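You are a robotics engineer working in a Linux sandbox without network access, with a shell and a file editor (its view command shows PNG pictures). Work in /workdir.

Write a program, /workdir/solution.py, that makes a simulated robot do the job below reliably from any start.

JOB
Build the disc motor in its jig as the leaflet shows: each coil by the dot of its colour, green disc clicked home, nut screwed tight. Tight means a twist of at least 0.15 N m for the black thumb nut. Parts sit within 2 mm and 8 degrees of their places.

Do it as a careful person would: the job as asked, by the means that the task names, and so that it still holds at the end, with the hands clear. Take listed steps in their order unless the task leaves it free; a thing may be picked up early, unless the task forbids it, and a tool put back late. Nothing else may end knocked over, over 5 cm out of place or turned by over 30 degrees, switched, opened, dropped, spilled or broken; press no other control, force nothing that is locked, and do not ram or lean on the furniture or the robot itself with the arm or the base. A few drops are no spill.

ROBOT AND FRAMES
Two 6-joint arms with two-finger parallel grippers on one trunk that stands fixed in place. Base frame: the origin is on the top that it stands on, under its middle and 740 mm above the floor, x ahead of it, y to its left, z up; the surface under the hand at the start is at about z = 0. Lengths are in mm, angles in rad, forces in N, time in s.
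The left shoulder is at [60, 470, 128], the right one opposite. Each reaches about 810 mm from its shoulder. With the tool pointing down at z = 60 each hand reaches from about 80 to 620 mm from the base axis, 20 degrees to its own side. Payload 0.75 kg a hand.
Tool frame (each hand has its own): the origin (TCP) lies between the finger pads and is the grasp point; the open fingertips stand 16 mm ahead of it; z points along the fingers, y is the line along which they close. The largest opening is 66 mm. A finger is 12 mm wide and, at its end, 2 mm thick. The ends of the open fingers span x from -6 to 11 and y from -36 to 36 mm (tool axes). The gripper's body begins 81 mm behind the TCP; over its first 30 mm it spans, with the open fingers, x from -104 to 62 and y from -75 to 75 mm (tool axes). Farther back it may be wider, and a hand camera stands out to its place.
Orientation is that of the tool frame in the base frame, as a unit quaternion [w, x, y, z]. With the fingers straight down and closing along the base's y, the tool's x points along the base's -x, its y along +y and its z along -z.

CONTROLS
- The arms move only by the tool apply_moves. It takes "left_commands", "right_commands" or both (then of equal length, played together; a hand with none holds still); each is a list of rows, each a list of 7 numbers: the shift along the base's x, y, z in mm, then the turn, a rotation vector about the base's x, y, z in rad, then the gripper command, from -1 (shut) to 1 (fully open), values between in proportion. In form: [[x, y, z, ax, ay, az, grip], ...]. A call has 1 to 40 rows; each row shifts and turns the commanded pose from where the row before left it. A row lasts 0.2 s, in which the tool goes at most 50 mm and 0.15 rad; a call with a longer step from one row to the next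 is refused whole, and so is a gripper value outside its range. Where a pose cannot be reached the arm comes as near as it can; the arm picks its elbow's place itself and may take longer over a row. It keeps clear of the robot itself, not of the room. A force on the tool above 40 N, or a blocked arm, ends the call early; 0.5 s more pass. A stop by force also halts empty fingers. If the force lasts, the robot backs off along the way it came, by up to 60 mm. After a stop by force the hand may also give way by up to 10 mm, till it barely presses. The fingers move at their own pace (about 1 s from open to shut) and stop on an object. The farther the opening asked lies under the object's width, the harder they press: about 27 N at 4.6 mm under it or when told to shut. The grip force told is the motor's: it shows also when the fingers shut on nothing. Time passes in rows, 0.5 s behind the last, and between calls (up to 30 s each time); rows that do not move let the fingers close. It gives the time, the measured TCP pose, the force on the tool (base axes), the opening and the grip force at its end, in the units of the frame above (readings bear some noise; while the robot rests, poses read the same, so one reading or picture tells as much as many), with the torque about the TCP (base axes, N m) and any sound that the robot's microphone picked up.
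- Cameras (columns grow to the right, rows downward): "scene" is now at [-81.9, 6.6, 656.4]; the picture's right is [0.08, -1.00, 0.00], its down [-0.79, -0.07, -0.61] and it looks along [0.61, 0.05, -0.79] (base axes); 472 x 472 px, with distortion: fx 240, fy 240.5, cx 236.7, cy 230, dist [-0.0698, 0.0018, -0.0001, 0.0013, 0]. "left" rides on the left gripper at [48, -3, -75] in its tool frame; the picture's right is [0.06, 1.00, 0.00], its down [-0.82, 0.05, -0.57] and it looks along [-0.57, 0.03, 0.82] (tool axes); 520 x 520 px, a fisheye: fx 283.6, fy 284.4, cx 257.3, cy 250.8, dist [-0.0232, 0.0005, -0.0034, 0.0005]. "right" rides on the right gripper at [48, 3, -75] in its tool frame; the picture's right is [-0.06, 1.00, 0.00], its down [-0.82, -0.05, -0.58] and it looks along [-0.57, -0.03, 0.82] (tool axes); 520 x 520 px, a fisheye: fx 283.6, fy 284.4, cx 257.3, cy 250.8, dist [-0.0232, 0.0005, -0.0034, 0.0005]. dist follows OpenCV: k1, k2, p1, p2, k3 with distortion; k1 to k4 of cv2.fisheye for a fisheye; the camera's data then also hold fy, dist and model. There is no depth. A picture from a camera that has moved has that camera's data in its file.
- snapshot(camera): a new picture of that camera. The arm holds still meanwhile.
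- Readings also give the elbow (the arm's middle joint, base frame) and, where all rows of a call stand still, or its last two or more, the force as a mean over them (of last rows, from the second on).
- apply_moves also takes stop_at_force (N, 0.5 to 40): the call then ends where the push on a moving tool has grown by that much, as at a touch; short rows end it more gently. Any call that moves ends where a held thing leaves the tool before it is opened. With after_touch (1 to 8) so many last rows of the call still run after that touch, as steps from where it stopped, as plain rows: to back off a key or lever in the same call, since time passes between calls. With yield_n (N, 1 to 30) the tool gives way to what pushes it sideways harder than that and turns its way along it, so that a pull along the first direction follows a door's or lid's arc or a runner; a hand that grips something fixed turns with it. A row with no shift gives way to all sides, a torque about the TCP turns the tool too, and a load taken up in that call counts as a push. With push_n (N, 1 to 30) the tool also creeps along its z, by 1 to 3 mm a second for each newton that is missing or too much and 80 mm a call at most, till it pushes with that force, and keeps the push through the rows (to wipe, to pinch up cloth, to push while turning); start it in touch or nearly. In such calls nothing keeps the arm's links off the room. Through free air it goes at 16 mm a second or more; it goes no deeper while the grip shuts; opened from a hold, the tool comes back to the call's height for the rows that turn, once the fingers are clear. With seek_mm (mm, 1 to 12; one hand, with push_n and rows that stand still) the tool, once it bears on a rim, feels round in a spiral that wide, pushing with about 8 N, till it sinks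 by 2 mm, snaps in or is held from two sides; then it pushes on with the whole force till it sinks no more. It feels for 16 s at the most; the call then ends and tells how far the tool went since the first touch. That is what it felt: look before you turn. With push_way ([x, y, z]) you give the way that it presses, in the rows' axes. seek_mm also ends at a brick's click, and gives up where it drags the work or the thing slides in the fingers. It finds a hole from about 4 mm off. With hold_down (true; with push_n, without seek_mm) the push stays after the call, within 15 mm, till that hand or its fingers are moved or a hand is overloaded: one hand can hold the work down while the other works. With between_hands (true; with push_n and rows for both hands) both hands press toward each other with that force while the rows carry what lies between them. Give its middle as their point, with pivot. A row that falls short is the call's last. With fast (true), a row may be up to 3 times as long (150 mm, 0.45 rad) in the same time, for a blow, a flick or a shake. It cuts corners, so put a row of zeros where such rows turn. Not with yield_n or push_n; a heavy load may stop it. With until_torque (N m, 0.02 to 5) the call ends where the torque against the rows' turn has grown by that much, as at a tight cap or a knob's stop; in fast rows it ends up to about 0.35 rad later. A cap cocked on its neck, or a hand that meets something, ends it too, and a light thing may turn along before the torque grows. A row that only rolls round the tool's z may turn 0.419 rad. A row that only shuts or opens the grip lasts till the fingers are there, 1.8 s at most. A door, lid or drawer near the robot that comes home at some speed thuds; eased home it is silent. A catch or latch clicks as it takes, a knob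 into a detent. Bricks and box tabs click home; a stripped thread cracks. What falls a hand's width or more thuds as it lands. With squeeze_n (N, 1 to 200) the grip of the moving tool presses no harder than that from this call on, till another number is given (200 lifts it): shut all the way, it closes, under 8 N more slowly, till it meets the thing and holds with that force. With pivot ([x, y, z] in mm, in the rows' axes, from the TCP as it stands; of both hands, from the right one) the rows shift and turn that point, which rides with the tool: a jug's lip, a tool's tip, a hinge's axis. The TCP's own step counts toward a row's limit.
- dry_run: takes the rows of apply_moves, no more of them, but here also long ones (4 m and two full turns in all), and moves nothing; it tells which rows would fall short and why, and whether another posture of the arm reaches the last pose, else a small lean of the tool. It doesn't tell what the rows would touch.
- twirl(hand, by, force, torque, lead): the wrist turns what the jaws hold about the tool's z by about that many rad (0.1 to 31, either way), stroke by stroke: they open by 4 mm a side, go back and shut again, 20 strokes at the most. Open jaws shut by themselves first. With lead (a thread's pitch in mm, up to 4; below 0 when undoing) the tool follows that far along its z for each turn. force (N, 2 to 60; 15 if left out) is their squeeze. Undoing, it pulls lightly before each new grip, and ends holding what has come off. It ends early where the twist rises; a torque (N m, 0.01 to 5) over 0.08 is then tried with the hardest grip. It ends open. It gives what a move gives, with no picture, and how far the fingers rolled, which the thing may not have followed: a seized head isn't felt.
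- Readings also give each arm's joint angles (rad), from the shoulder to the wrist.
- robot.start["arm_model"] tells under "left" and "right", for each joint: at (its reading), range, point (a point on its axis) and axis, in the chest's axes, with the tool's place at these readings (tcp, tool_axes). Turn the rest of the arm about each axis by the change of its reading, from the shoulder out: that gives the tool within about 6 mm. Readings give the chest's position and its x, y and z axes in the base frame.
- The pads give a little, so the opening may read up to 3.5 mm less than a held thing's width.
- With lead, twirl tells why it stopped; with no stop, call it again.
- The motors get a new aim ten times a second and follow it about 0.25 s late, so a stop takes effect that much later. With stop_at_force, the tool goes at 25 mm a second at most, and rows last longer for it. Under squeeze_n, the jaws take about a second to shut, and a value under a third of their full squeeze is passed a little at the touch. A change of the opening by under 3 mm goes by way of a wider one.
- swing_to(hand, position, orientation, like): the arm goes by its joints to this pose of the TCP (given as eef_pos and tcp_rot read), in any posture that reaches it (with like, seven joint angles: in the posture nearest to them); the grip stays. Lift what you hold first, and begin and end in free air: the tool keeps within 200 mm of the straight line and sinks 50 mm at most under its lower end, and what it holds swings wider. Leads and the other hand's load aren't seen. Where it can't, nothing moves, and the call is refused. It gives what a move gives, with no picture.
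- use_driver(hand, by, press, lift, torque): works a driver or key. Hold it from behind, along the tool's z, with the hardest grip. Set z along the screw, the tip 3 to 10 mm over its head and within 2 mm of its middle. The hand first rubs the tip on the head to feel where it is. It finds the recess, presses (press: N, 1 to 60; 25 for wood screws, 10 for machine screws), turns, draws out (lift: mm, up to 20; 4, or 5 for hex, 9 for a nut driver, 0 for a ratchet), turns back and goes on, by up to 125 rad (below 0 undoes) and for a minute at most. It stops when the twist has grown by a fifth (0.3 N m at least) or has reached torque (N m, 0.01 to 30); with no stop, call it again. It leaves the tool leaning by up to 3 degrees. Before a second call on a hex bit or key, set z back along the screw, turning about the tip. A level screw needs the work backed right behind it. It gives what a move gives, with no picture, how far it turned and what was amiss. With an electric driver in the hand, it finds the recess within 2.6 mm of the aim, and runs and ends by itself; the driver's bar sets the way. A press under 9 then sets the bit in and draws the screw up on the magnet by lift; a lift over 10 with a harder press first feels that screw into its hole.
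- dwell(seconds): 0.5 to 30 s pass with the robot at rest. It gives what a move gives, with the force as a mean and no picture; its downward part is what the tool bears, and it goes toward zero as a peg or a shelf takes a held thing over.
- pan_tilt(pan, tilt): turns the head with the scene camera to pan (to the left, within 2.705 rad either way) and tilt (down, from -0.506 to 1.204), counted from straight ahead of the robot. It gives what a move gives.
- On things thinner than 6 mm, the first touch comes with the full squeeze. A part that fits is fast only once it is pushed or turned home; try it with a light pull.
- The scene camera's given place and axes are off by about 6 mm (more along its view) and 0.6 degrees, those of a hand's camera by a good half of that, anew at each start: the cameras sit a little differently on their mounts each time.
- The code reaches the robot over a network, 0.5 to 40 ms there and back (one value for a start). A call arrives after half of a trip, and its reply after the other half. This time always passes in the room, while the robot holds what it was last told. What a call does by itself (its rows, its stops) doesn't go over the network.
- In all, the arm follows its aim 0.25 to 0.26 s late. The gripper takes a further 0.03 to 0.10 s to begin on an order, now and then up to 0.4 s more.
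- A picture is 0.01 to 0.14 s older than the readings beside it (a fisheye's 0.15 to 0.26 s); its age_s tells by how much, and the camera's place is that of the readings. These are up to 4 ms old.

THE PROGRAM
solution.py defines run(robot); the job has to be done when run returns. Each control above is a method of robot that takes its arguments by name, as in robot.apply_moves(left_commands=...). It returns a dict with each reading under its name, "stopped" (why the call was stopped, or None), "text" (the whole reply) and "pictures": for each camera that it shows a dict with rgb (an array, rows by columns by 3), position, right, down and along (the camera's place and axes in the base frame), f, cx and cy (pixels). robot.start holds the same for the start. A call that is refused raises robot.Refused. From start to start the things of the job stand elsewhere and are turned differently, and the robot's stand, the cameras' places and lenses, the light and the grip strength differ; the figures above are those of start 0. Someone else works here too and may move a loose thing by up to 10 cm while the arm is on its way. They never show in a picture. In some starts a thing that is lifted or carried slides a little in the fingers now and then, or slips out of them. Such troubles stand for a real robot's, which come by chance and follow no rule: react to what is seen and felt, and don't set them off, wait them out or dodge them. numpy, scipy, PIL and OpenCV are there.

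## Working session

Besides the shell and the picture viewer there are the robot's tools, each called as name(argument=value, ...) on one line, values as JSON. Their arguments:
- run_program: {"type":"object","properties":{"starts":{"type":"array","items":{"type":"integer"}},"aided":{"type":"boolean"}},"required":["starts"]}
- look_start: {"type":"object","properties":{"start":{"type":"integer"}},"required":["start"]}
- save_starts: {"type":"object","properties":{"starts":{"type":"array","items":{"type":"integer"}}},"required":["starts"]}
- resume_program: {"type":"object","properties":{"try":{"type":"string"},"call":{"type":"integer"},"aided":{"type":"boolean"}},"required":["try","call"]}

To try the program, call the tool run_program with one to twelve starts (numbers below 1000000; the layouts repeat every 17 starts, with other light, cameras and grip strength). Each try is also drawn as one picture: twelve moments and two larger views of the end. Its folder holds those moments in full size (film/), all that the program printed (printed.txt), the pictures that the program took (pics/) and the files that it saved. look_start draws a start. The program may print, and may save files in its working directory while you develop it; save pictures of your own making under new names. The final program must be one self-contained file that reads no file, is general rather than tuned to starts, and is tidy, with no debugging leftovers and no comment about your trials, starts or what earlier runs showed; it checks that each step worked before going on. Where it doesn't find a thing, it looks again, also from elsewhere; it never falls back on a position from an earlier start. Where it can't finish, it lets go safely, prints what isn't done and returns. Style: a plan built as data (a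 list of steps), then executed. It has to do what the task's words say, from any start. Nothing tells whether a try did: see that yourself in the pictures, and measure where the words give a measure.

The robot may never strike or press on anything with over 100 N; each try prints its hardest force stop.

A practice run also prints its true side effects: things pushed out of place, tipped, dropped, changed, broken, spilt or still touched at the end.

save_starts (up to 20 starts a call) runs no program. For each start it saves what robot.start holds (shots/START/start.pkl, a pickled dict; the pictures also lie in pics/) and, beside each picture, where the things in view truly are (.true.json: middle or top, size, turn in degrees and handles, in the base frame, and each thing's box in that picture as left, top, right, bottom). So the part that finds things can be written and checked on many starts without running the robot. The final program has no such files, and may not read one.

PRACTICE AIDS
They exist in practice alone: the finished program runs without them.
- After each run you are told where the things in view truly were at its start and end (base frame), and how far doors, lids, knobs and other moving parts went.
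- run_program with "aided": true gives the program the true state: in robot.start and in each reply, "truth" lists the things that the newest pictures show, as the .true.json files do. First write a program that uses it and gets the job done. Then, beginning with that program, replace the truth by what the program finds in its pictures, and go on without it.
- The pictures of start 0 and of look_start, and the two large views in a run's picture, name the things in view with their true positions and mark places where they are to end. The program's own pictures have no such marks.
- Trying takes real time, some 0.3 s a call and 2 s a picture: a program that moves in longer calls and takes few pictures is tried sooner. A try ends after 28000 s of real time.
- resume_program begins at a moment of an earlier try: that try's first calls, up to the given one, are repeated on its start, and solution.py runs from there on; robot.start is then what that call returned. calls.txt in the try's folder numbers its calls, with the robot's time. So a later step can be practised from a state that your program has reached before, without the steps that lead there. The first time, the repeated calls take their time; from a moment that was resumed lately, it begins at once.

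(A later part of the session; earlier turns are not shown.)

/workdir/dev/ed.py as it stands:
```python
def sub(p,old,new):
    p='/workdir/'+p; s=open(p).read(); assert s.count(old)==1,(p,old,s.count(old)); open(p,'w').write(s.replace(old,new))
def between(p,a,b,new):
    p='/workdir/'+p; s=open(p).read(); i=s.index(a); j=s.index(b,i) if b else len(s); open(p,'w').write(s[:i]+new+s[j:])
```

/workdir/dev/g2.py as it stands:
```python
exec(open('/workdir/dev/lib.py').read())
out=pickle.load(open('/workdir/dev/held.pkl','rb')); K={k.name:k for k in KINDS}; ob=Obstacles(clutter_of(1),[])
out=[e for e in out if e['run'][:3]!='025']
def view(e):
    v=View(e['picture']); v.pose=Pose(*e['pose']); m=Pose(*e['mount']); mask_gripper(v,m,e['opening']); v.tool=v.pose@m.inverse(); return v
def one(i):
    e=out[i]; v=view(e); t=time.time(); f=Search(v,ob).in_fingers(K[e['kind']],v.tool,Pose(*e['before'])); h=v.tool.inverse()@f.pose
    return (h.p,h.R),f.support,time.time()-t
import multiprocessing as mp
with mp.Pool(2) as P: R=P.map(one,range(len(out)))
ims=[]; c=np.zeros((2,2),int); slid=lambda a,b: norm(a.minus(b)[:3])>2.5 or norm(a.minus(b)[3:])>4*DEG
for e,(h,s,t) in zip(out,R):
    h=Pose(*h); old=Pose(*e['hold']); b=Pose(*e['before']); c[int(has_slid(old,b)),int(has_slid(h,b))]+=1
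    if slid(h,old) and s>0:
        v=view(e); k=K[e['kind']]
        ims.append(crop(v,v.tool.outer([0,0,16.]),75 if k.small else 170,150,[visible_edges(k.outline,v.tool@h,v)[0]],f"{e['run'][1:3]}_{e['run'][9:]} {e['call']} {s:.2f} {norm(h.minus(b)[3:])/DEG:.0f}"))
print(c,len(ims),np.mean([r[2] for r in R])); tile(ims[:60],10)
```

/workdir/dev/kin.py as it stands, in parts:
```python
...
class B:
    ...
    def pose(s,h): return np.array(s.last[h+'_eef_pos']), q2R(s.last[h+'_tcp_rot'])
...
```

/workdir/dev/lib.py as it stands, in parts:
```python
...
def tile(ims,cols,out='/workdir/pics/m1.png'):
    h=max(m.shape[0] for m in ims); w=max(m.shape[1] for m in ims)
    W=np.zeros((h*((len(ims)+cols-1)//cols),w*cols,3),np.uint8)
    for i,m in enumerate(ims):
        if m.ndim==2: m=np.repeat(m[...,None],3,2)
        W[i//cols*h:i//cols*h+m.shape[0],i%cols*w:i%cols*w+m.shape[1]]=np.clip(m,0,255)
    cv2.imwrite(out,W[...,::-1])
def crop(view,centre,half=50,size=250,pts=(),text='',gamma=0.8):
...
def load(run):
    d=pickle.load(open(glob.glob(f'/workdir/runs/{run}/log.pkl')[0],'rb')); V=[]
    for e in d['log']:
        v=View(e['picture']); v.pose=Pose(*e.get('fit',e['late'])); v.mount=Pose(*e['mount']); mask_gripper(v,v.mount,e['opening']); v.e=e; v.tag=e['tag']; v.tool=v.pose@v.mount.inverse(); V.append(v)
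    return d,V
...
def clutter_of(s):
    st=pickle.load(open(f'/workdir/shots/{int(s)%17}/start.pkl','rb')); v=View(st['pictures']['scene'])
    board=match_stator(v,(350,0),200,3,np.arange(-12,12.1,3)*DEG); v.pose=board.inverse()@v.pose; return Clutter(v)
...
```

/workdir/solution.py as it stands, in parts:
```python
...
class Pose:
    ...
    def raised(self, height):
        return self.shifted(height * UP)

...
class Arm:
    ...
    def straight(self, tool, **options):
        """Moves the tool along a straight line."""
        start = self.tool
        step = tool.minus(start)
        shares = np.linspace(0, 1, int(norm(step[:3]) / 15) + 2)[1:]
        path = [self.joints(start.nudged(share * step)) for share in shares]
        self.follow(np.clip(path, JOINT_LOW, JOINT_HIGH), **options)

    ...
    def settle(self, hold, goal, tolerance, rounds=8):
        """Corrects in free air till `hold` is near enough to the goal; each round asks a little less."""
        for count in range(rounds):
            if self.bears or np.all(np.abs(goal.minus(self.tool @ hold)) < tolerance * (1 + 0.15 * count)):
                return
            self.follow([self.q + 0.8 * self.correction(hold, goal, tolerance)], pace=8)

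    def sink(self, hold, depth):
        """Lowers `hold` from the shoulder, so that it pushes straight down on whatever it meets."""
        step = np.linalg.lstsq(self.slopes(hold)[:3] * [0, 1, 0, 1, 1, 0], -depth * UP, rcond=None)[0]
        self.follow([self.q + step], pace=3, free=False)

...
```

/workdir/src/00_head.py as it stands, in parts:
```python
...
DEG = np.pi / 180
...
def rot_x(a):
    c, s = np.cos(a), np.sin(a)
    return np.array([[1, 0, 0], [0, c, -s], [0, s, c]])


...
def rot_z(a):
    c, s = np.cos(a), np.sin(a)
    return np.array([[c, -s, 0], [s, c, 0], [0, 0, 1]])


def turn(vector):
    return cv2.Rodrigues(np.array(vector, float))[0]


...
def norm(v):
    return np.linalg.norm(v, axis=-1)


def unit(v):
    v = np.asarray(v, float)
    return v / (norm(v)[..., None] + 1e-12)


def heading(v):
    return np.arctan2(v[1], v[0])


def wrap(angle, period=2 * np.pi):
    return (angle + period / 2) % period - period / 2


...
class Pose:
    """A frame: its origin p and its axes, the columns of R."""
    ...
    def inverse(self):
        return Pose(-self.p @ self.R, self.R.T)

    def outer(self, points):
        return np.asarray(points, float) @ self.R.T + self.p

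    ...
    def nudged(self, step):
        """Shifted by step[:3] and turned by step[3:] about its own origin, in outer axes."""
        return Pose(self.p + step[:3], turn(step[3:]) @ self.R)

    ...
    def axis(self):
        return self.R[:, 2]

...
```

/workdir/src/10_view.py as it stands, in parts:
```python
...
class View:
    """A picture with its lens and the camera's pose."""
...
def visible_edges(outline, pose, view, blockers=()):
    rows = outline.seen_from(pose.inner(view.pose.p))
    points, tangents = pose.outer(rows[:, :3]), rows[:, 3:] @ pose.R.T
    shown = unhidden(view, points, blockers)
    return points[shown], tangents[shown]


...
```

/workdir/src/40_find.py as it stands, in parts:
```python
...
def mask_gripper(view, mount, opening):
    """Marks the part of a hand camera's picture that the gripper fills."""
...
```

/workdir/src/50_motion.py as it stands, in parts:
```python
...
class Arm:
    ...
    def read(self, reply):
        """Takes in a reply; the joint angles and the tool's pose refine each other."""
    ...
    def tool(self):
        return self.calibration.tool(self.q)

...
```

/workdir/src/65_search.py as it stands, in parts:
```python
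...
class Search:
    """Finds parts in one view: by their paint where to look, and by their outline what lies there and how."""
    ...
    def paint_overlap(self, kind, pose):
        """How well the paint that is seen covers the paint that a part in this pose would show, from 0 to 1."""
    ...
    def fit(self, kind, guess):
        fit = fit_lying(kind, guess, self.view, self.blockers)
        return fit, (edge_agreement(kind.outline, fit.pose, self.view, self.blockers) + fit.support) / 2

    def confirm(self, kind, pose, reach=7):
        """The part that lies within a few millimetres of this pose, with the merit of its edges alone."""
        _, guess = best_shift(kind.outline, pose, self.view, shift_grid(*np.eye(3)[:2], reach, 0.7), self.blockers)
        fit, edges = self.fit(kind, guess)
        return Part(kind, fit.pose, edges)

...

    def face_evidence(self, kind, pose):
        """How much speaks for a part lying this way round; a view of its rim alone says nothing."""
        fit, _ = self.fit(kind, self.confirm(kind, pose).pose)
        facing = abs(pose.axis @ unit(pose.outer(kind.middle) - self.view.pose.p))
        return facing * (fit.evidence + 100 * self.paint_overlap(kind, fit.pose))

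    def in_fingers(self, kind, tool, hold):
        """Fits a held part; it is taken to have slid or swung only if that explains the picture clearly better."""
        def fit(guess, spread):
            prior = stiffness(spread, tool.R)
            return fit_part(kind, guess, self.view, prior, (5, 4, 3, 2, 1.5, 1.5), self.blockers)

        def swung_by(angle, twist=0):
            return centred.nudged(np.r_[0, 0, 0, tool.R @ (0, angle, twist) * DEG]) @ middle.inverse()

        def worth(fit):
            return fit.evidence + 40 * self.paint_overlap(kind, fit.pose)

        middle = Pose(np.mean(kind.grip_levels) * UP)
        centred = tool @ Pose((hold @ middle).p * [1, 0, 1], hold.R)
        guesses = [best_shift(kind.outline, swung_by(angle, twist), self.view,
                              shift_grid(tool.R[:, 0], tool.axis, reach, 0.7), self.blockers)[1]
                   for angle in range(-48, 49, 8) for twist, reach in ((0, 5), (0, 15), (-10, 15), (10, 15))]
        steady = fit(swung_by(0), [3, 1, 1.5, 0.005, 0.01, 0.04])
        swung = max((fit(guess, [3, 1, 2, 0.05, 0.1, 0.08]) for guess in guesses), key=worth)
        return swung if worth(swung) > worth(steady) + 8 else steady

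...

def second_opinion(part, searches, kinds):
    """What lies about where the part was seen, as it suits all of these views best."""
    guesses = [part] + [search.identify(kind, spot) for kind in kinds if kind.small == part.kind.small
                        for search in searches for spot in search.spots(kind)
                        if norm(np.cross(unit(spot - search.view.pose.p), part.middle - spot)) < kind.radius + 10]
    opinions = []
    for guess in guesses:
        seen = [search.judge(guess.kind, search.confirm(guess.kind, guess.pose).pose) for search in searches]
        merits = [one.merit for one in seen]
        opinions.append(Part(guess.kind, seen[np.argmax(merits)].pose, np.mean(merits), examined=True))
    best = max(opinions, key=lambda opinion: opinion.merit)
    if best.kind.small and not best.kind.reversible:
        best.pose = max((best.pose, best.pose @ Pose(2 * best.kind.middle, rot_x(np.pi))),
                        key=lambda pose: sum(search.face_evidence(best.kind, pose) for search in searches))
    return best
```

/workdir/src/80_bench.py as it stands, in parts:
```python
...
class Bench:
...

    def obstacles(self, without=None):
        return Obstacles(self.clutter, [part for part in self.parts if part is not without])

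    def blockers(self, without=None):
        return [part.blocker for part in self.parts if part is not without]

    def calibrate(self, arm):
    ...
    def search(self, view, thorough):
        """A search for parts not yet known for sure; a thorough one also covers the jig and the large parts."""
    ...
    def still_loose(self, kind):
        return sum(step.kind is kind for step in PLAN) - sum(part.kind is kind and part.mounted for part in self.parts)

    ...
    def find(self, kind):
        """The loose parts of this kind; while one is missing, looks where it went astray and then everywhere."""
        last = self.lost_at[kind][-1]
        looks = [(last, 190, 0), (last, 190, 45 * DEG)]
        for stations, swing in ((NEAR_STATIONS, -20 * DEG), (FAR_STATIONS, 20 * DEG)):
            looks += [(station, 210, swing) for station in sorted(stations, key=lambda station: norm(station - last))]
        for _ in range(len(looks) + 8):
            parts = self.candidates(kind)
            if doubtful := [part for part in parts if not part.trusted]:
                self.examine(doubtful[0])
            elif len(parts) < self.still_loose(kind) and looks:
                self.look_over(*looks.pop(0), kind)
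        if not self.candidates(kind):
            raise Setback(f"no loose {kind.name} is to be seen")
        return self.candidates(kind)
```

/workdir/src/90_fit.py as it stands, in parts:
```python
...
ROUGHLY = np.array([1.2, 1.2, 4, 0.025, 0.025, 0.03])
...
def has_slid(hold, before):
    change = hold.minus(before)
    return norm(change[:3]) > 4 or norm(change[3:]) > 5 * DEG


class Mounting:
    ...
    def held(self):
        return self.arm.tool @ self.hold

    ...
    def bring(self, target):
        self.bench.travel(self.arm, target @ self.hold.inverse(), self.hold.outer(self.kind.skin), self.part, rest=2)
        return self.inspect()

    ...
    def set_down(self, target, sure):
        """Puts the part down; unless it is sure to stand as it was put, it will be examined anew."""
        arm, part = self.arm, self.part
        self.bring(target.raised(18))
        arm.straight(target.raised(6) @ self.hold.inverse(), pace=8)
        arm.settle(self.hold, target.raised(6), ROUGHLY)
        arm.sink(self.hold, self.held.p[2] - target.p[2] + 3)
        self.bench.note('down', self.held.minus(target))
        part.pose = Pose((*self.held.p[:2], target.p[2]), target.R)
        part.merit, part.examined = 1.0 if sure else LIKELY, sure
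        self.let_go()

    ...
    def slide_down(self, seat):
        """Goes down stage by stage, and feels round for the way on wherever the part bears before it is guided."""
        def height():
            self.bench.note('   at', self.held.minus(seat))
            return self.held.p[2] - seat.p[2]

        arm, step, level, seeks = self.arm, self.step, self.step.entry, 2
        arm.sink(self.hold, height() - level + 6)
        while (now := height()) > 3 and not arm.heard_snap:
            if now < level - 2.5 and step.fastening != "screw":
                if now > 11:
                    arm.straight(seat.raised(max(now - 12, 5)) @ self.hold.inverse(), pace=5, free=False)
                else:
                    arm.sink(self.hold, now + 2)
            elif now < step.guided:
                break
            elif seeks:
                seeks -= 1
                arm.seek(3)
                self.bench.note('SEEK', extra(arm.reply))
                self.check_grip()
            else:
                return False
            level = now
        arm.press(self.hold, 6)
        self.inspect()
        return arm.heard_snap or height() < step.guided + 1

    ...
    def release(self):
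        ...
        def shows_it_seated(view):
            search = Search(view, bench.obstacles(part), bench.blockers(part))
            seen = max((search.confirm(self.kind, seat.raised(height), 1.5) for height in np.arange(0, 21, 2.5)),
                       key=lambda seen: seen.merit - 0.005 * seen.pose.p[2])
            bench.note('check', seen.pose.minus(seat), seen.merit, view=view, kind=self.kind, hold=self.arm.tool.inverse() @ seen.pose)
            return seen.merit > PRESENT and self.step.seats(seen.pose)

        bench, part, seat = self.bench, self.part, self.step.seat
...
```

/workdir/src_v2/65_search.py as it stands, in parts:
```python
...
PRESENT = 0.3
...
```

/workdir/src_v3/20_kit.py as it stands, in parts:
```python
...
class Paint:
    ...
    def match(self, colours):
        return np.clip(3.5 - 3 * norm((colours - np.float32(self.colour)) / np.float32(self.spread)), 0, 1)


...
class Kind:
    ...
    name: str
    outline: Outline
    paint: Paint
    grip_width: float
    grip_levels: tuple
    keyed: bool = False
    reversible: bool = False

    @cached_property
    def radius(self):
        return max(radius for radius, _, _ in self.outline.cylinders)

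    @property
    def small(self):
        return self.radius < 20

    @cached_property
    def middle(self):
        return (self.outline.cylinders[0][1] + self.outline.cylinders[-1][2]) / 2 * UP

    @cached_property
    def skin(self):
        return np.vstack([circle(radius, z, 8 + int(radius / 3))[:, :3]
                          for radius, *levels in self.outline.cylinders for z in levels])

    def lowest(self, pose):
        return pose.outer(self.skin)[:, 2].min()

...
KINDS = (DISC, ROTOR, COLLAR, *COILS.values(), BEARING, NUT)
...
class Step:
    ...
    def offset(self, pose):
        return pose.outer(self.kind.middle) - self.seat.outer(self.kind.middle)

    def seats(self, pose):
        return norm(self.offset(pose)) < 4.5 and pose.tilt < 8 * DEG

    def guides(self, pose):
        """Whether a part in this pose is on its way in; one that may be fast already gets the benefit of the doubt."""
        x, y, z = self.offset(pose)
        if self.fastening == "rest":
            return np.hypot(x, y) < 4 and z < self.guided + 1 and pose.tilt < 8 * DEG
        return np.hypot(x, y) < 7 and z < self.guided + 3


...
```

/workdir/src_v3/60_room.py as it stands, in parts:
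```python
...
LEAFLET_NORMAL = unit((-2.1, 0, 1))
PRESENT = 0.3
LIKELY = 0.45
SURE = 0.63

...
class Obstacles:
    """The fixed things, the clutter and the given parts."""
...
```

View /workdir/pics/m1.png

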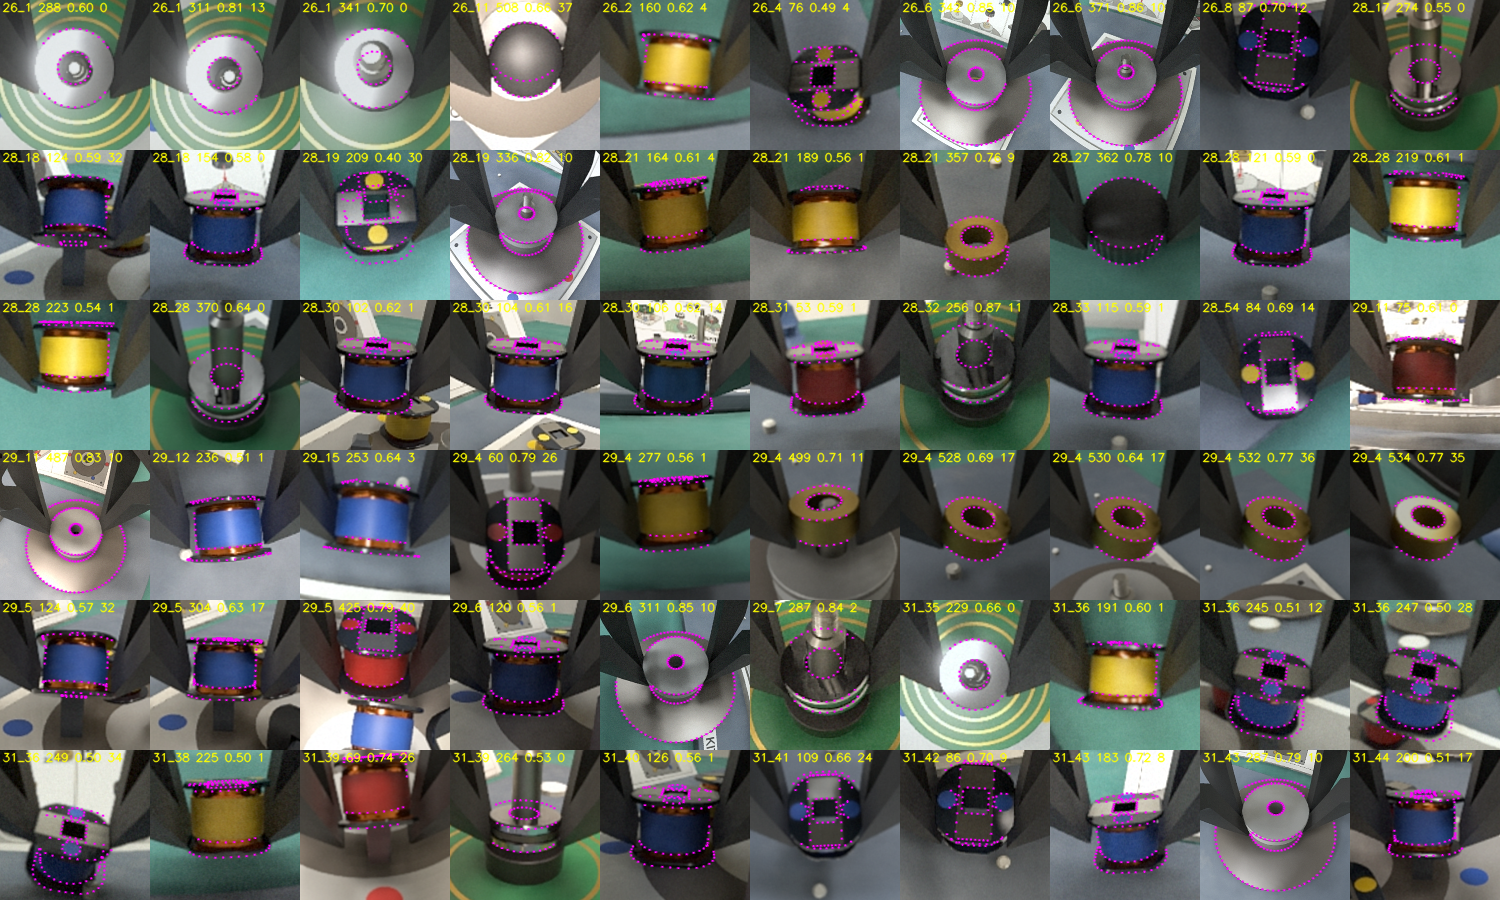

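View /workdir/pics/m2.png

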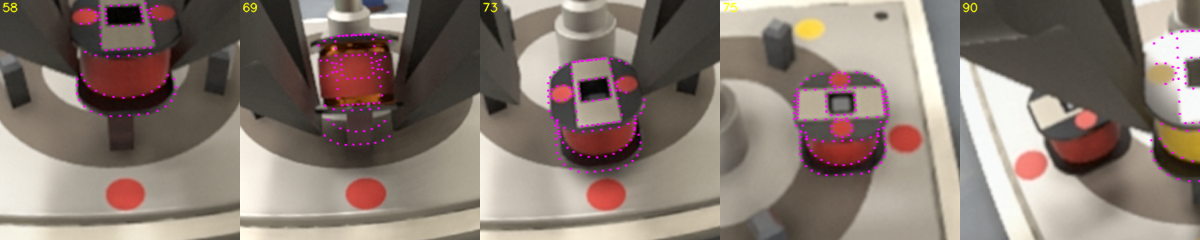

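```bash
cd /workdir && python - <<'E'
exec(open('/workdir/dev/ed.py').read())
sub('src/65_search.py','''        def swung_by(angle, twist=0):
            return centred.nudged(np.r_[0, 0, 0, tool.R @ (0, angle, twist) * DEG]) @ middle.inverse()
''','''        def swung_by(angle, twist=0):
            swing = tool.R @ (0, angle, twist) * DEG
            if not kind.keyed:
                swing -= swing @ centred.axis * centred.axis
            return centred.nudged(np.r_[0, 0, 0, swing]) @ middle.inverse()
''')
sub('dev/g2.py',"if slid(h,old) and s>0:","if has_slid(h,b) and not has_slid(old,b) and s>0.3:")
sub('dev/g2.py',"150,[visible_edges(k.outline,v.tool@h,v)[0]]","300,[visible_edges(k.outline,v.tool@h,v)[0],visible_edges(k.outline,v.tool@old,v)[0]]")
sub('dev/g2.py',"tile(ims[:60],10)","tile(ims[:10],5)")
E
timeout 570 python dev/g2.py
```

```text
[[472  10]
 [ 26  62]] 8 1.0271183239786248
```

View /workdir/pics/m1.png

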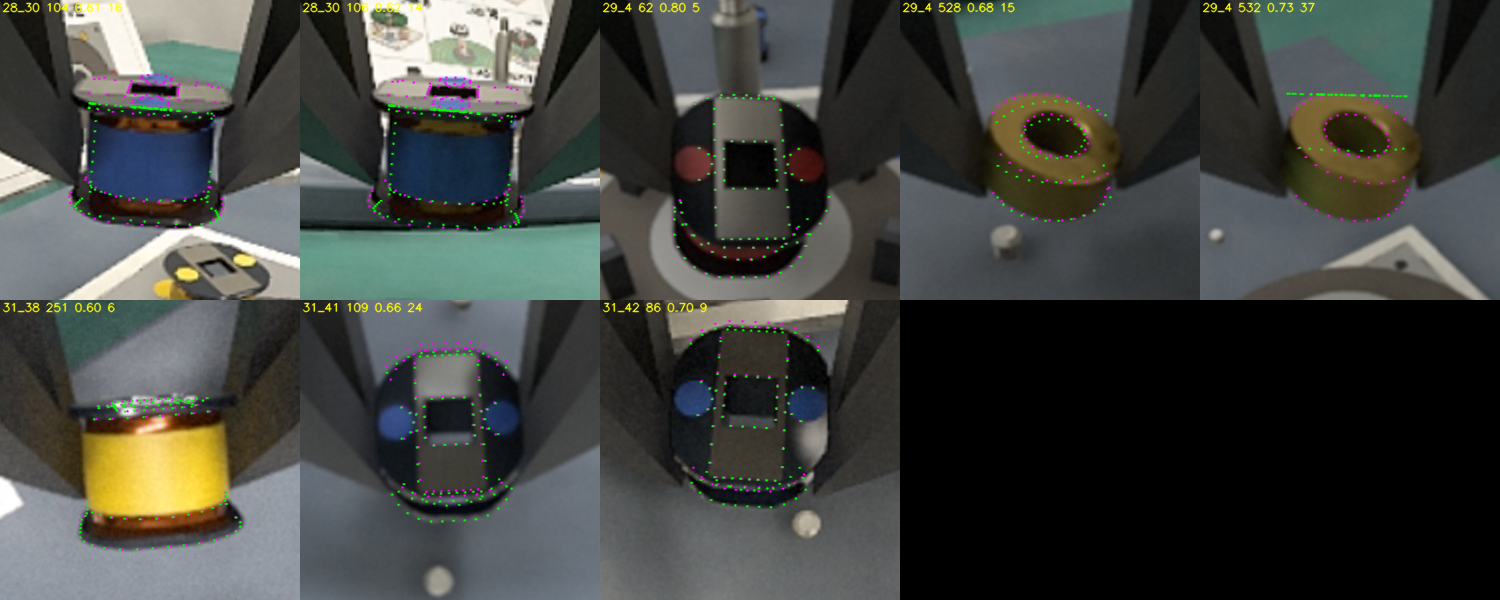

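```bash
cd /workdir && python - <<'E'
exec(open('/workdir/dev/ed.py').read())
sub('src/65_search.py','fit.evidence + 40 * self.paint_overlap(kind, fit.pose)','fit.evidence + 40 * min(self.paint_overlap(kind, fit.pose), 0.3)')
sub('dev/g2.py',"if has_slid(h,b) and not has_slid(old,b) and s>0.3:","if has_slid(h,b) and s>0.3:")
sub('dev/g2.py',"300,[visible_edges(k.outline,v.tool@h,v)[0],visible_edges(k.outline,v.tool@old,v)[0]]","150,[visible_edges(k.outline,v.tool@h,v)[0]]")
sub('dev/g2.py',"tile(ims[:10],5)","tile(ims[:70],10)")
E
timeout 570 python dev/g2.py
```

```text
[[474   8]
 [ 25  63]] 70 1.1062628469969098
```

View /workdir/pics/m1.png

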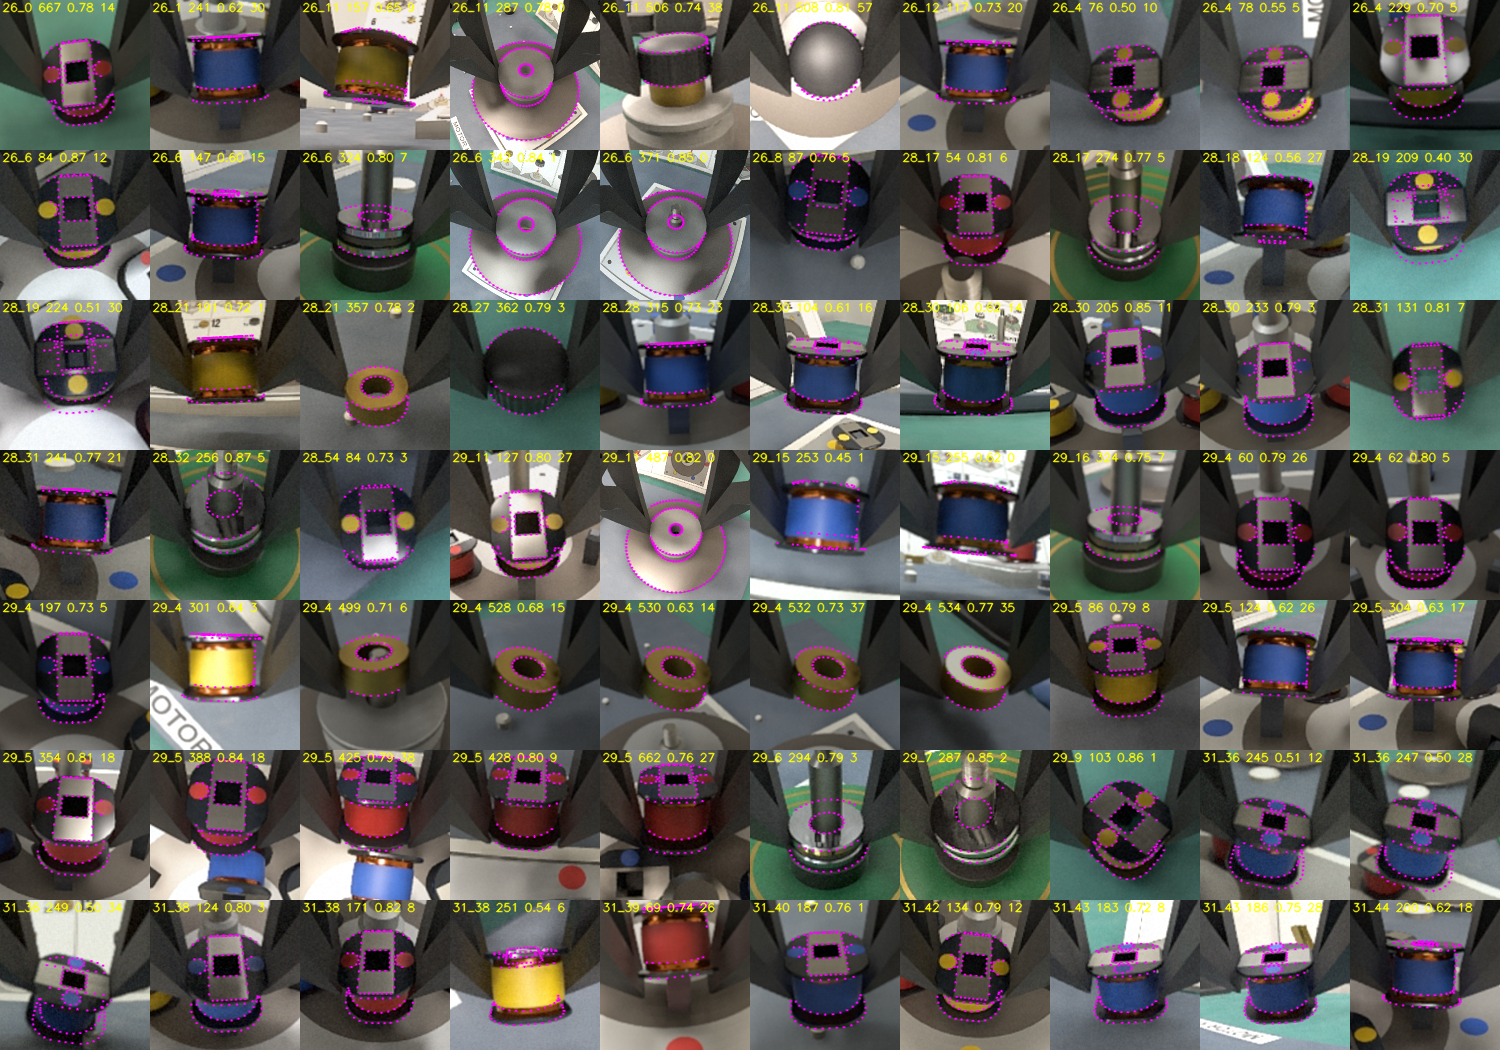

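```bash
cd /workdir && python - <<'E'
exec(open('/workdir/dev/ed.py').read())
sub('src/20_kit.py','''    def lowest(self, pose):''','''    @cached_property
    def lookalikes(self):
        """The turns that leave its shape as it is and show only in its marks; the first is no turn."""
        flips = (0, np.pi) if self.small and not self.reversible else (0,)
        return [Pose(self.middle, rot_x(flip) @ rot_z(roll)) @ Pose(-self.middle)
                for flip in flips for roll in ((0, np.pi / 2) if self.keyed else (0,))]

    def lowest(self, pose):''')
E
cat > dev/g3.py <<'E'
exec(open('/workdir/dev/lib.py').read())
import os,re
K={k.name:k for k in KINDS}; ob=Obstacles(clutter_of(1),[])
def one(r):
    d=pickle.load(open(r+'/log.pkl','rb')); E={e['call']:e for e in d['log']}; out=[]
    for l in open(r+'/notes.txt'):
        m=re.match(r'\s*(\d+) (check|hover|held) ',l)
        if m and int(m[1]) in E and 'hold' in E[int(m[1])]:
            e=E[int(m[1])]; k=K[e['kind']]
            if len(k.lookalikes)<2: continue
            v=View(e['picture']); v.pose=Pose(*e['pose']); mo=Pose(*e['mount']); mask_gripper(v,mo,e['opening']); P=v.pose@mo.inverse()@Pose(*e['hold'])
            s=Search(v,ob); fits=[s.fit(k,P@L)[0] for L in k.lookalikes]; ev=np.array([f.evidence for f in fits]); pa=np.array([s.paint_overlap(k,f.pose) for f in fits])
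            facing=abs(P.axis@unit(P.outer(k.middle)-v.pose.p)); mg=ev[1:].max()-ev[0]
            out.append((m[2],k.keyed,facing,mg,crop(v,P.outer(k.middle),60,150,text=f"{r[-11:]} {m[1]}\n{m[2]} {mg:.0f} {ev.argmax()} f{facing:.1f}") if mg>1 else None))
    return out
import multiprocessing as mp
with mp.Pool(2) as P: R=sum(P.map(one,sorted(glob.glob(sys.argv[1]))),[])
for w in ('check','hover','held'):
    for kd in (1,0):
        a=[r[3] for r in R if r[0]==w and r[1]==kd]
        if a: print(w,kd,len(a),np.percentile(a,[5,50,80,90,95,100]))
ims=[r[4] for r in sorted(R,key=lambda r:-r[3]*r[2]) if r[4] is not None]; print(len(ims))
if ims: tile(ims[:40],10)
E
timeout 570 python dev/g3.py '/workdir/runs/0[23][891]_start[1-79]*'
```

```text
check 1 206 [-23.12 -17.56 -13.18 -10.    -5.26  21.72]
hover 1 283 [-23.39 -17.58 -12.4   -1.45   1.61  25.54]
hover 0 72 [-2.28 -1.52 -0.81 -0.41 -0.32  0.26]
held 1 775 [-22.96 -16.77  -5.89  -0.02   1.66  19.3 ]
held 0 165 [-2.71 -1.62 -0.88 -0.4  -0.08  1.07]
80
```

View /workdir/pics/m1.png

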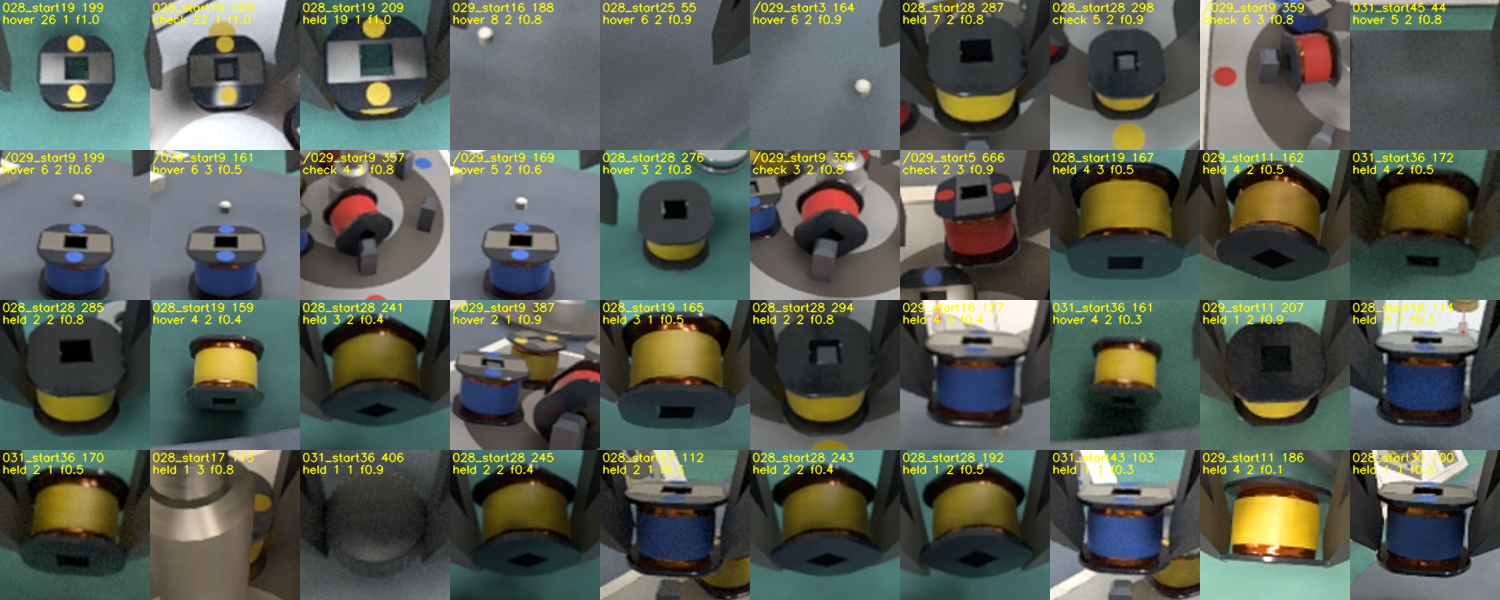

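```bash
cd /workdir && python - <<'E'
exec(open('/workdir/dev/ed.py').read())
between('src/65_search.py','    def face_evidence','    def in_fingers','''    def facing(self, kind, pose):
        return abs(pose.axis @ unit(pose.outer(kind.middle) - self.view.pose.p))

    def face_evidence(self, kind, pose):
        """How much speaks for a part lying this way round; a view of its rim alone says nothing."""
        fit, _ = self.fit(kind, self.confirm(kind, pose).pose)
        return self.facing(kind, pose) * (fit.evidence + 30 * self.paint_overlap(kind, fit.pose))

''')
sub('src/65_search.py','''def second_opinion(''','''def way_round(kind, pose, searches):
    """Which of the pose's lookalikes the part's marks speak for."""
    return max((pose @ lookalike for lookalike in kind.lookalikes),
               key=lambda pose: sum(search.face_evidence(kind, pose) for search in searches))


def second_opinion(''')
between('src/65_search.py','    if best.kind.small and not best.kind.reversible',None,'''    best.pose = way_round(best.kind, best.pose, searches)
    return best
''')
sub('src/20_kit.py','''    def seats(self, pose):
        return norm(self.offset(pose)) < 4.5 and pose.tilt < 8 * DEG
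''','''    def is_aligned(self, pose):
        askew = wrap(heading((self.seat.inverse() @ pose).R[:, 0]), np.pi) * self.kind.keyed
        return pose.tilt < 8 * DEG and abs(askew) < 20 * DEG

    def seats(self, pose):
        return norm(self.offset(pose)) < 4.5 and self.is_aligned(pose)
''')
sub('src/20_kit.py','z < self.guided + 1 and pose.tilt < 8 * DEG','z < self.guided + 1 and self.is_aligned(pose)')
sub('src/90_fit.py','''            return seen.merit > PRESENT and self.step.seats(seen.pose)
''','''            marks_show = not self.kind.keyed or search.facing(self.kind, seat) > 0.6
            return seen.merit > PRESENT and marks_show and self.step.seats(way_round(self.kind, seen.pose, [search]))
''')
between('dev/g3.py','            s=Search(v,ob)','            out.append','''            s=Search(v,ob); ev=np.array([s.face_evidence(k,P@L) for L in k.lookalikes]); facing=s.facing(k,P); mg=ev[1:].max()-ev[0]
''')
sub('dev/g3.py','(check|hover|held)','(check)')
sub('dev/g3.py','if mg>1 else','if mg>-5 else')
sub('dev/g3.py','ims=[r[4]','print(np.percentile([r[2] for r in R],[0,5,10,20,30,50]))\nims=[r[4]')
E
timeout 500 python dev/g3.py '/workdir/runs/0[23][6891]_start[1-8]*' 2>&1 | tail; cat dev/x1.py; grep -h " check " runs/031*/notes.txt runs/028*/notes.txt | sed 's/.*\[//; s/\]//' | awk '{print ($6<0?-$6:$6)}' | sort -n | tail -12 | tr '\n' ' '
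```

```text
Traceback (most recent call last):
  File "/workdir/dev/g3.py", line 16, in <module>
    with mp.Pool(2) as P: R=sum(P.map(one,sorted(glob.glob(sys.argv[1]))),[])
                                ~~~~~^^^^^^^^^^^^^^^^^^^^^^^^^^^^^^^^^^^^
FileNotFoundError: [Errno 2] No such file or directory: '/workdir/runs/021_start8/log.pkl'
"""x1.py RUN...: replays station looks and examine pairs"""
exec(open('/workdir/dev/lib.py').read())
np.set_printoptions(precision=0)
Bench.note=lambda *a,**k:None
def go(run):
    d,V=load(run); b=bench_of(run); b.parts=[]; out=[]; ims=[]
    for v in V: v.pose=Pose(*v.e['pose']); v.ray=(v.pose@v.mount.inverse()).R@(-.5,0,.866)
    for v in [v for v in V if v.tag==''][-8:]:
        for p in b.search(v,False).parts(b.loose_kinds): b.take_note(p,LIKELY)
    all_parts=b.parts; K={k.name:k for k in KINDS}
    for a,c in zip(V,V[1:]):
        if not a.tag or 'hold' in a.e or 'hold' in c.e: continue
        k=K[a.tag]; t=np.linalg.lstsq(np.c_[a.ray,-c.ray],c.pose.p-a.pose.p,rcond=None)[0]; X=a.pose.p+t[0]*a.ray
        if norm(X-c.pose.p-t[1]*c.ray)>8 or abs(t-120-k.radius).max()>50 or abs(t-190).max()<12: continue
        near=[p for p in all_parts if norm(p.middle-X)<25 and p.kind is k]
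        b.parts=[p for p in all_parts if norm(p.middle-X)>25]
        part=near[0] if near else Part(k,Pose(X-k.middle))
        t0=time.time(); o=second_opinion(part,[b.search(v,True) for v in (a,c)],KINDS)
        out.append(f"{run} {a.e['call']} {k.name} {part.merit:.2f} {part.pose.tilt/DEG:.0f} -> {o.kind.name} {o.middle} {o.pose.tilt/DEG:.0f} {heading(o.pose.axis)/DEG:.0f} {o.merit:.2f} {time.time()-t0:.0f}s")
        ims+=[crop(v,o.middle,(k.radius+15)*284/norm(o.middle-v.pose.p),120,[visible_edges(o.kind.outline,o.pose,v)[0][::2]],run[9:]+' '+str(v.e['call'])) for v in (a,c)]
    return out,ims
import multiprocessing as mp
ims=[]
with mp.Pool(2) as P:
    for o,i in P.imap(go,sys.argv[1:]): print(*o,sep='\n') if o else 0; ims+=i
tile(ims,10)
1. 1.1 1.1 1.2 1.2 1.2 1.2 1.5 1.6 1.8 2.1 2.3 
```

```bash
cd /workdir && sed -i "s#sorted(glob.glob(sys.argv\[1\]))#[r for a in sys.argv[1:] for r in sorted(glob.glob('/workdir/runs/'+a))]#" dev/g3.py && timeout 200 python dev/g3.py '028*' '029_start[1-7]*' '031*' 2>&1 | tail -4; cp pics/m1.png pics/m2.png; timeout 370 python dev/x1.py 029_start11 029_start4 029_start3 031_start36 031_start38 031_start44 031_start45 031_start42 | wc -l
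```

```text
check 1 200 [-29.25 -21.6  -14.85 -12.07  -9.3   34.77]
[0.55 0.6  0.65 0.72 0.77 0.85]
4
61
```

View /workdir/pics/m2.png

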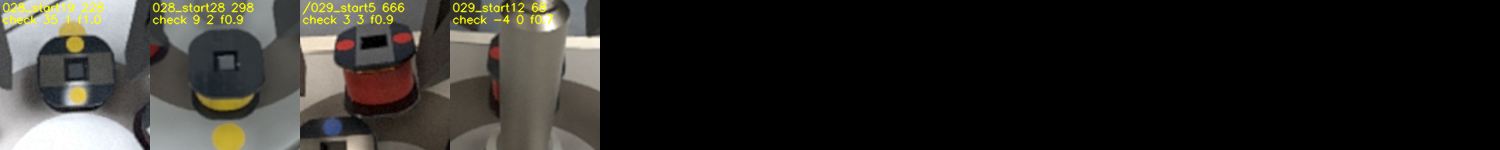

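View /workdir/pics/m1.png

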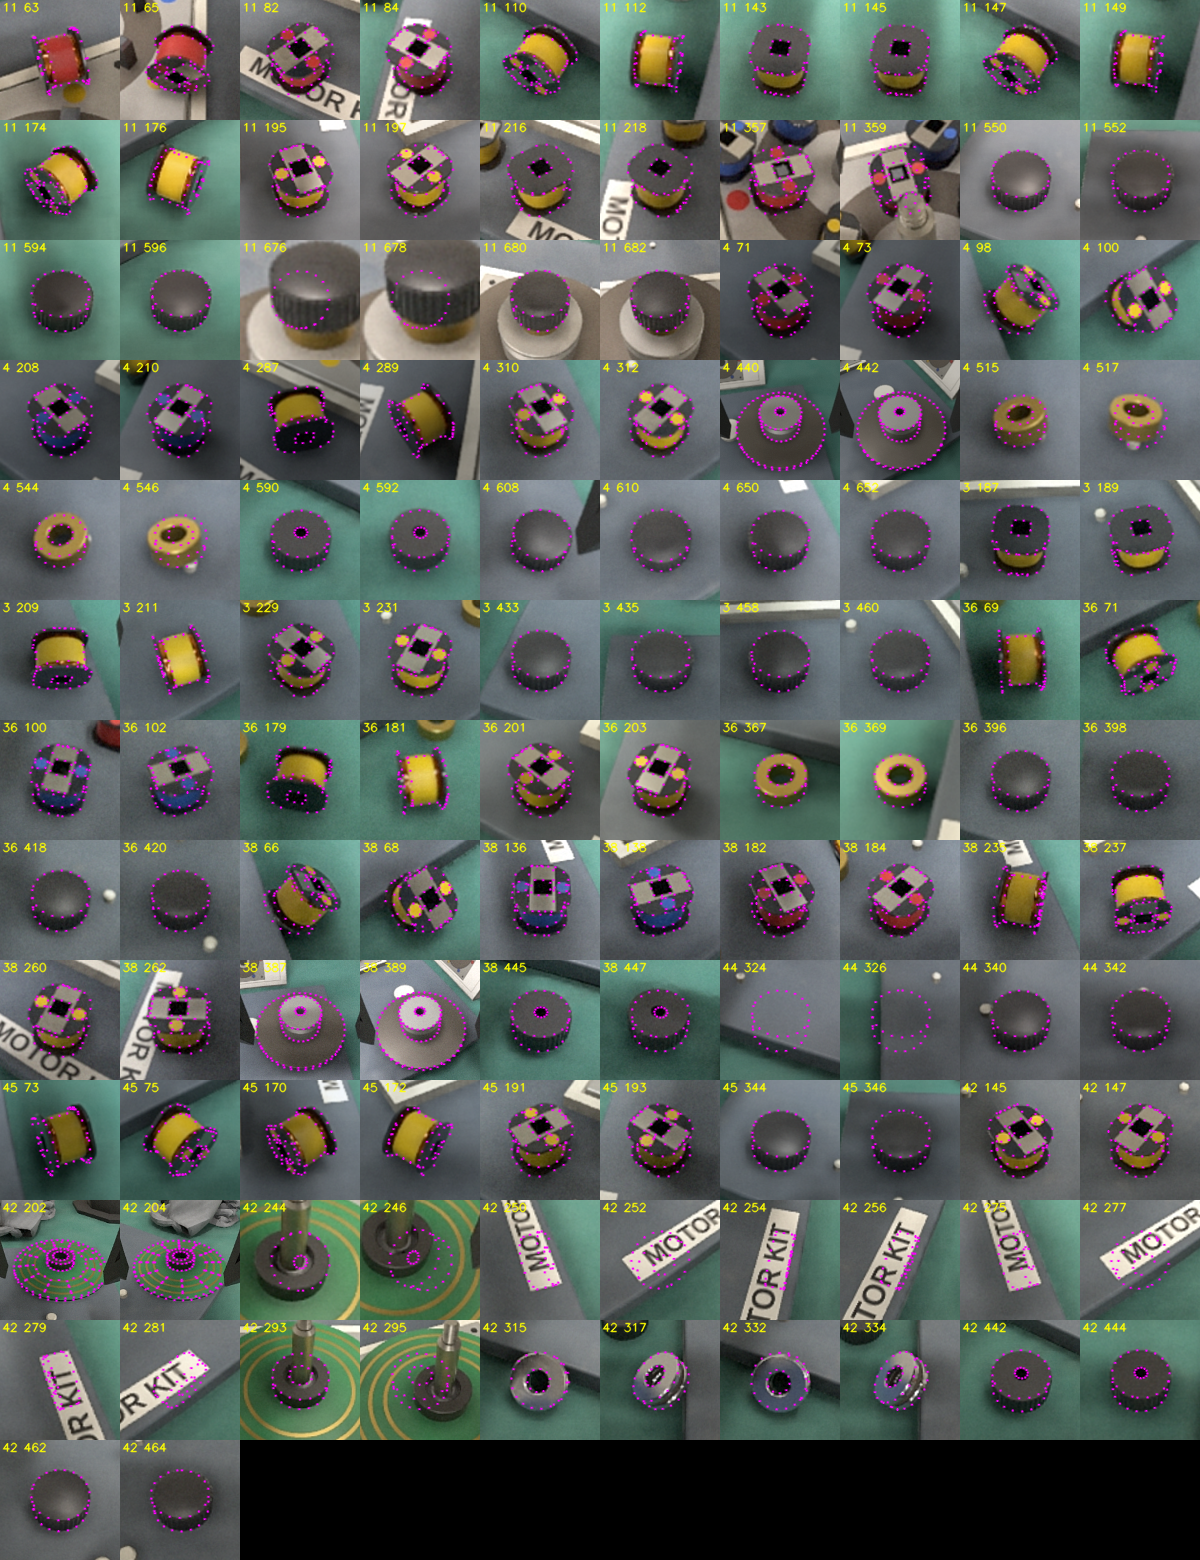

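```bash
cd /workdir && python - <<'E'
import pickle,glob,numpy as np
for f in sorted(glob.glob('runs/031*/log.pkl')+glob.glob('runs/028*/log.pkl')):
    d=pickle.load(open(f,'rb'))
    a=[m['force'][2] for m in d['moves'] if len(m['aims'])>12 and not m['k'] and not m['stopped']]
    print(f[5:16],np.percentile(a,[50,90,100]).round(1),end='; ')
E
python - <<'E'
exec(open('/workdir/dev/ed.py').read())
sub('src/90_fit.py','''            marks_show = not self.kind.keyed or search.facing(self.kind, seat) > 0.6
            return seen.merit > PRESENT and marks_show and self''','''            return seen.merit > PRESENT and self''')
sub('src/65_search.py','''    def facing(self, kind, pose):
        return abs(pose.axis @ unit(pose.outer(kind.middle) - self.view.pose.p))

''','')
sub('src/65_search.py','''        return self.facing(kind, pose) * (''','''        facing = abs(pose.axis @ unit(pose.outer(kind.middle) - self.view.pose.p))
        return facing * (''')
sub('dev/g3.py','facing=s.facing(k,P)','facing=1')
sub('src/60_room.py','PRESENT = 0.3\n','PRESENT = 0.3\nCREDIBLE = 0.41\n')
sub('src/80_bench.py','''    def obstacles(self, without=None):
        return Obstacles(self.clutter, [part for part in self.parts if part is not without])

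    def blockers(self, without=None):
        return [part.blocker for part in self.parts if part is not without]
''','''    def others(self, without):
        return [part for part in self.parts
                if part is not without and part.merit > CREDIBLE and (part.mounted or self.still_loose(part.kind))]

    def obstacles(self, without=None):
        return Obstacles(self.clutter, self.others(without))

    def blockers(self, without):
        return [part.blocker for part in self.others(without)]
''')
sub('src/80_bench.py','elif len(parts) < self.still_loose(kind) and looks:','elif sum(part.merit > CREDIBLE for part in parts) < self.still_loose(kind) and looks:')
sub('src/90_fit.py','return arm.heard_snap or height() < step.guided + 1','return arm.heard_snap or height() < step.guided + 1 and self.held.tilt < 14 * DEG')
E
grep -h -A1 " held " runs/031*/notes.txt runs/028*/notes.txt | grep "   at" | sed 's/.*\[//; s/\]//' | awk '{t=sqrt($4*$4+$5*$5); if (t>6) printf "%.0f/%.0f ",t,$3}'
```

```text
028_start17 [1.  2.  3.2]; 028_start18 [0.6 1.8 2.3]; 028_start19 [0.6 1.7 2.2]; 028_start21 [1.  2.1 8. ]; 028_start25 [1.4 1.6 1.7]; 028_start27 [0.9 1.9 5.7]; 028_start28 [0.4 1.8 2.5]; 028_start30 [0.5 2.1 2.7]; 028_start31 [ 1.1  2.4 16.8]; 028_start32 [0.6 1.8 2.6]; 028_start33 [0.6 1.9 2.6]; 028_start54 [0.7 2.2 2.7]; 031_start34 [1.1 2.2 2.5]; 031_start35 [0.6 1.7 2.2]; 031_start36 [0.3 2.  4.7]; 031_start38 [1.  2.2 2.9]; 031_start39 [1.  2.  2.2]; 031_start40 [1.2 2.  2.6]; 031_start41 [1.1 1.9 2.1]; 031_start42 [-0.2  2.   2.3]; 031_start43 [0.6 1.9 2.6]; 031_start44 [1.1 2.  2.9]; 031_start45 [0.7 2.  2.8]; 031_start46 [1.4 2.2 2.8]; 18/10 7/3 14/-4 24/8 8/16 30/2 22/13 20/15 
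```

```bash
cd /workdir && python - <<'E'
exec(open('/workdir/dev/ed.py').read())
sub('src/90_fit.py','''        self.bring(target.raised(18))
        arm.straight(target.raised(6) @ self.hold.inverse(), pace=8)
        arm.settle(self.hold, target.raised(6), ROUGHLY)
        arm.sink(self.hold, self.held.p[2] - target.p[2] + 3)
''','''        self.bring(target.raised(22))
        for height in (13, 6):
            if not arm.bears:
                arm.straight(target.raised(height) @ self.hold.inverse(), pace=8)
        arm.settle(self.hold, target.raised(6), ROUGHLY)
        if arm.bears:
            sure = False
        else:
            arm.sink(self.hold, self.held.p[2] - target.p[2] + 3)
''')
E
python dev/build.py log.py; python -m pyflakes solution.py 2>&1 | head; python -c "print([(s,s%17) for s in (47,48,49,50,51,53,55,57,61,62,71,60)])"
```

```text
2029 lines
python3.13: No module named pyflakes
[(47, 13), (48, 14), (49, 15), (50, 16), (51, 0), (53, 2), (55, 4), (57, 6), (61, 10), (62, 11), (71, 3), (60, 9)]
```

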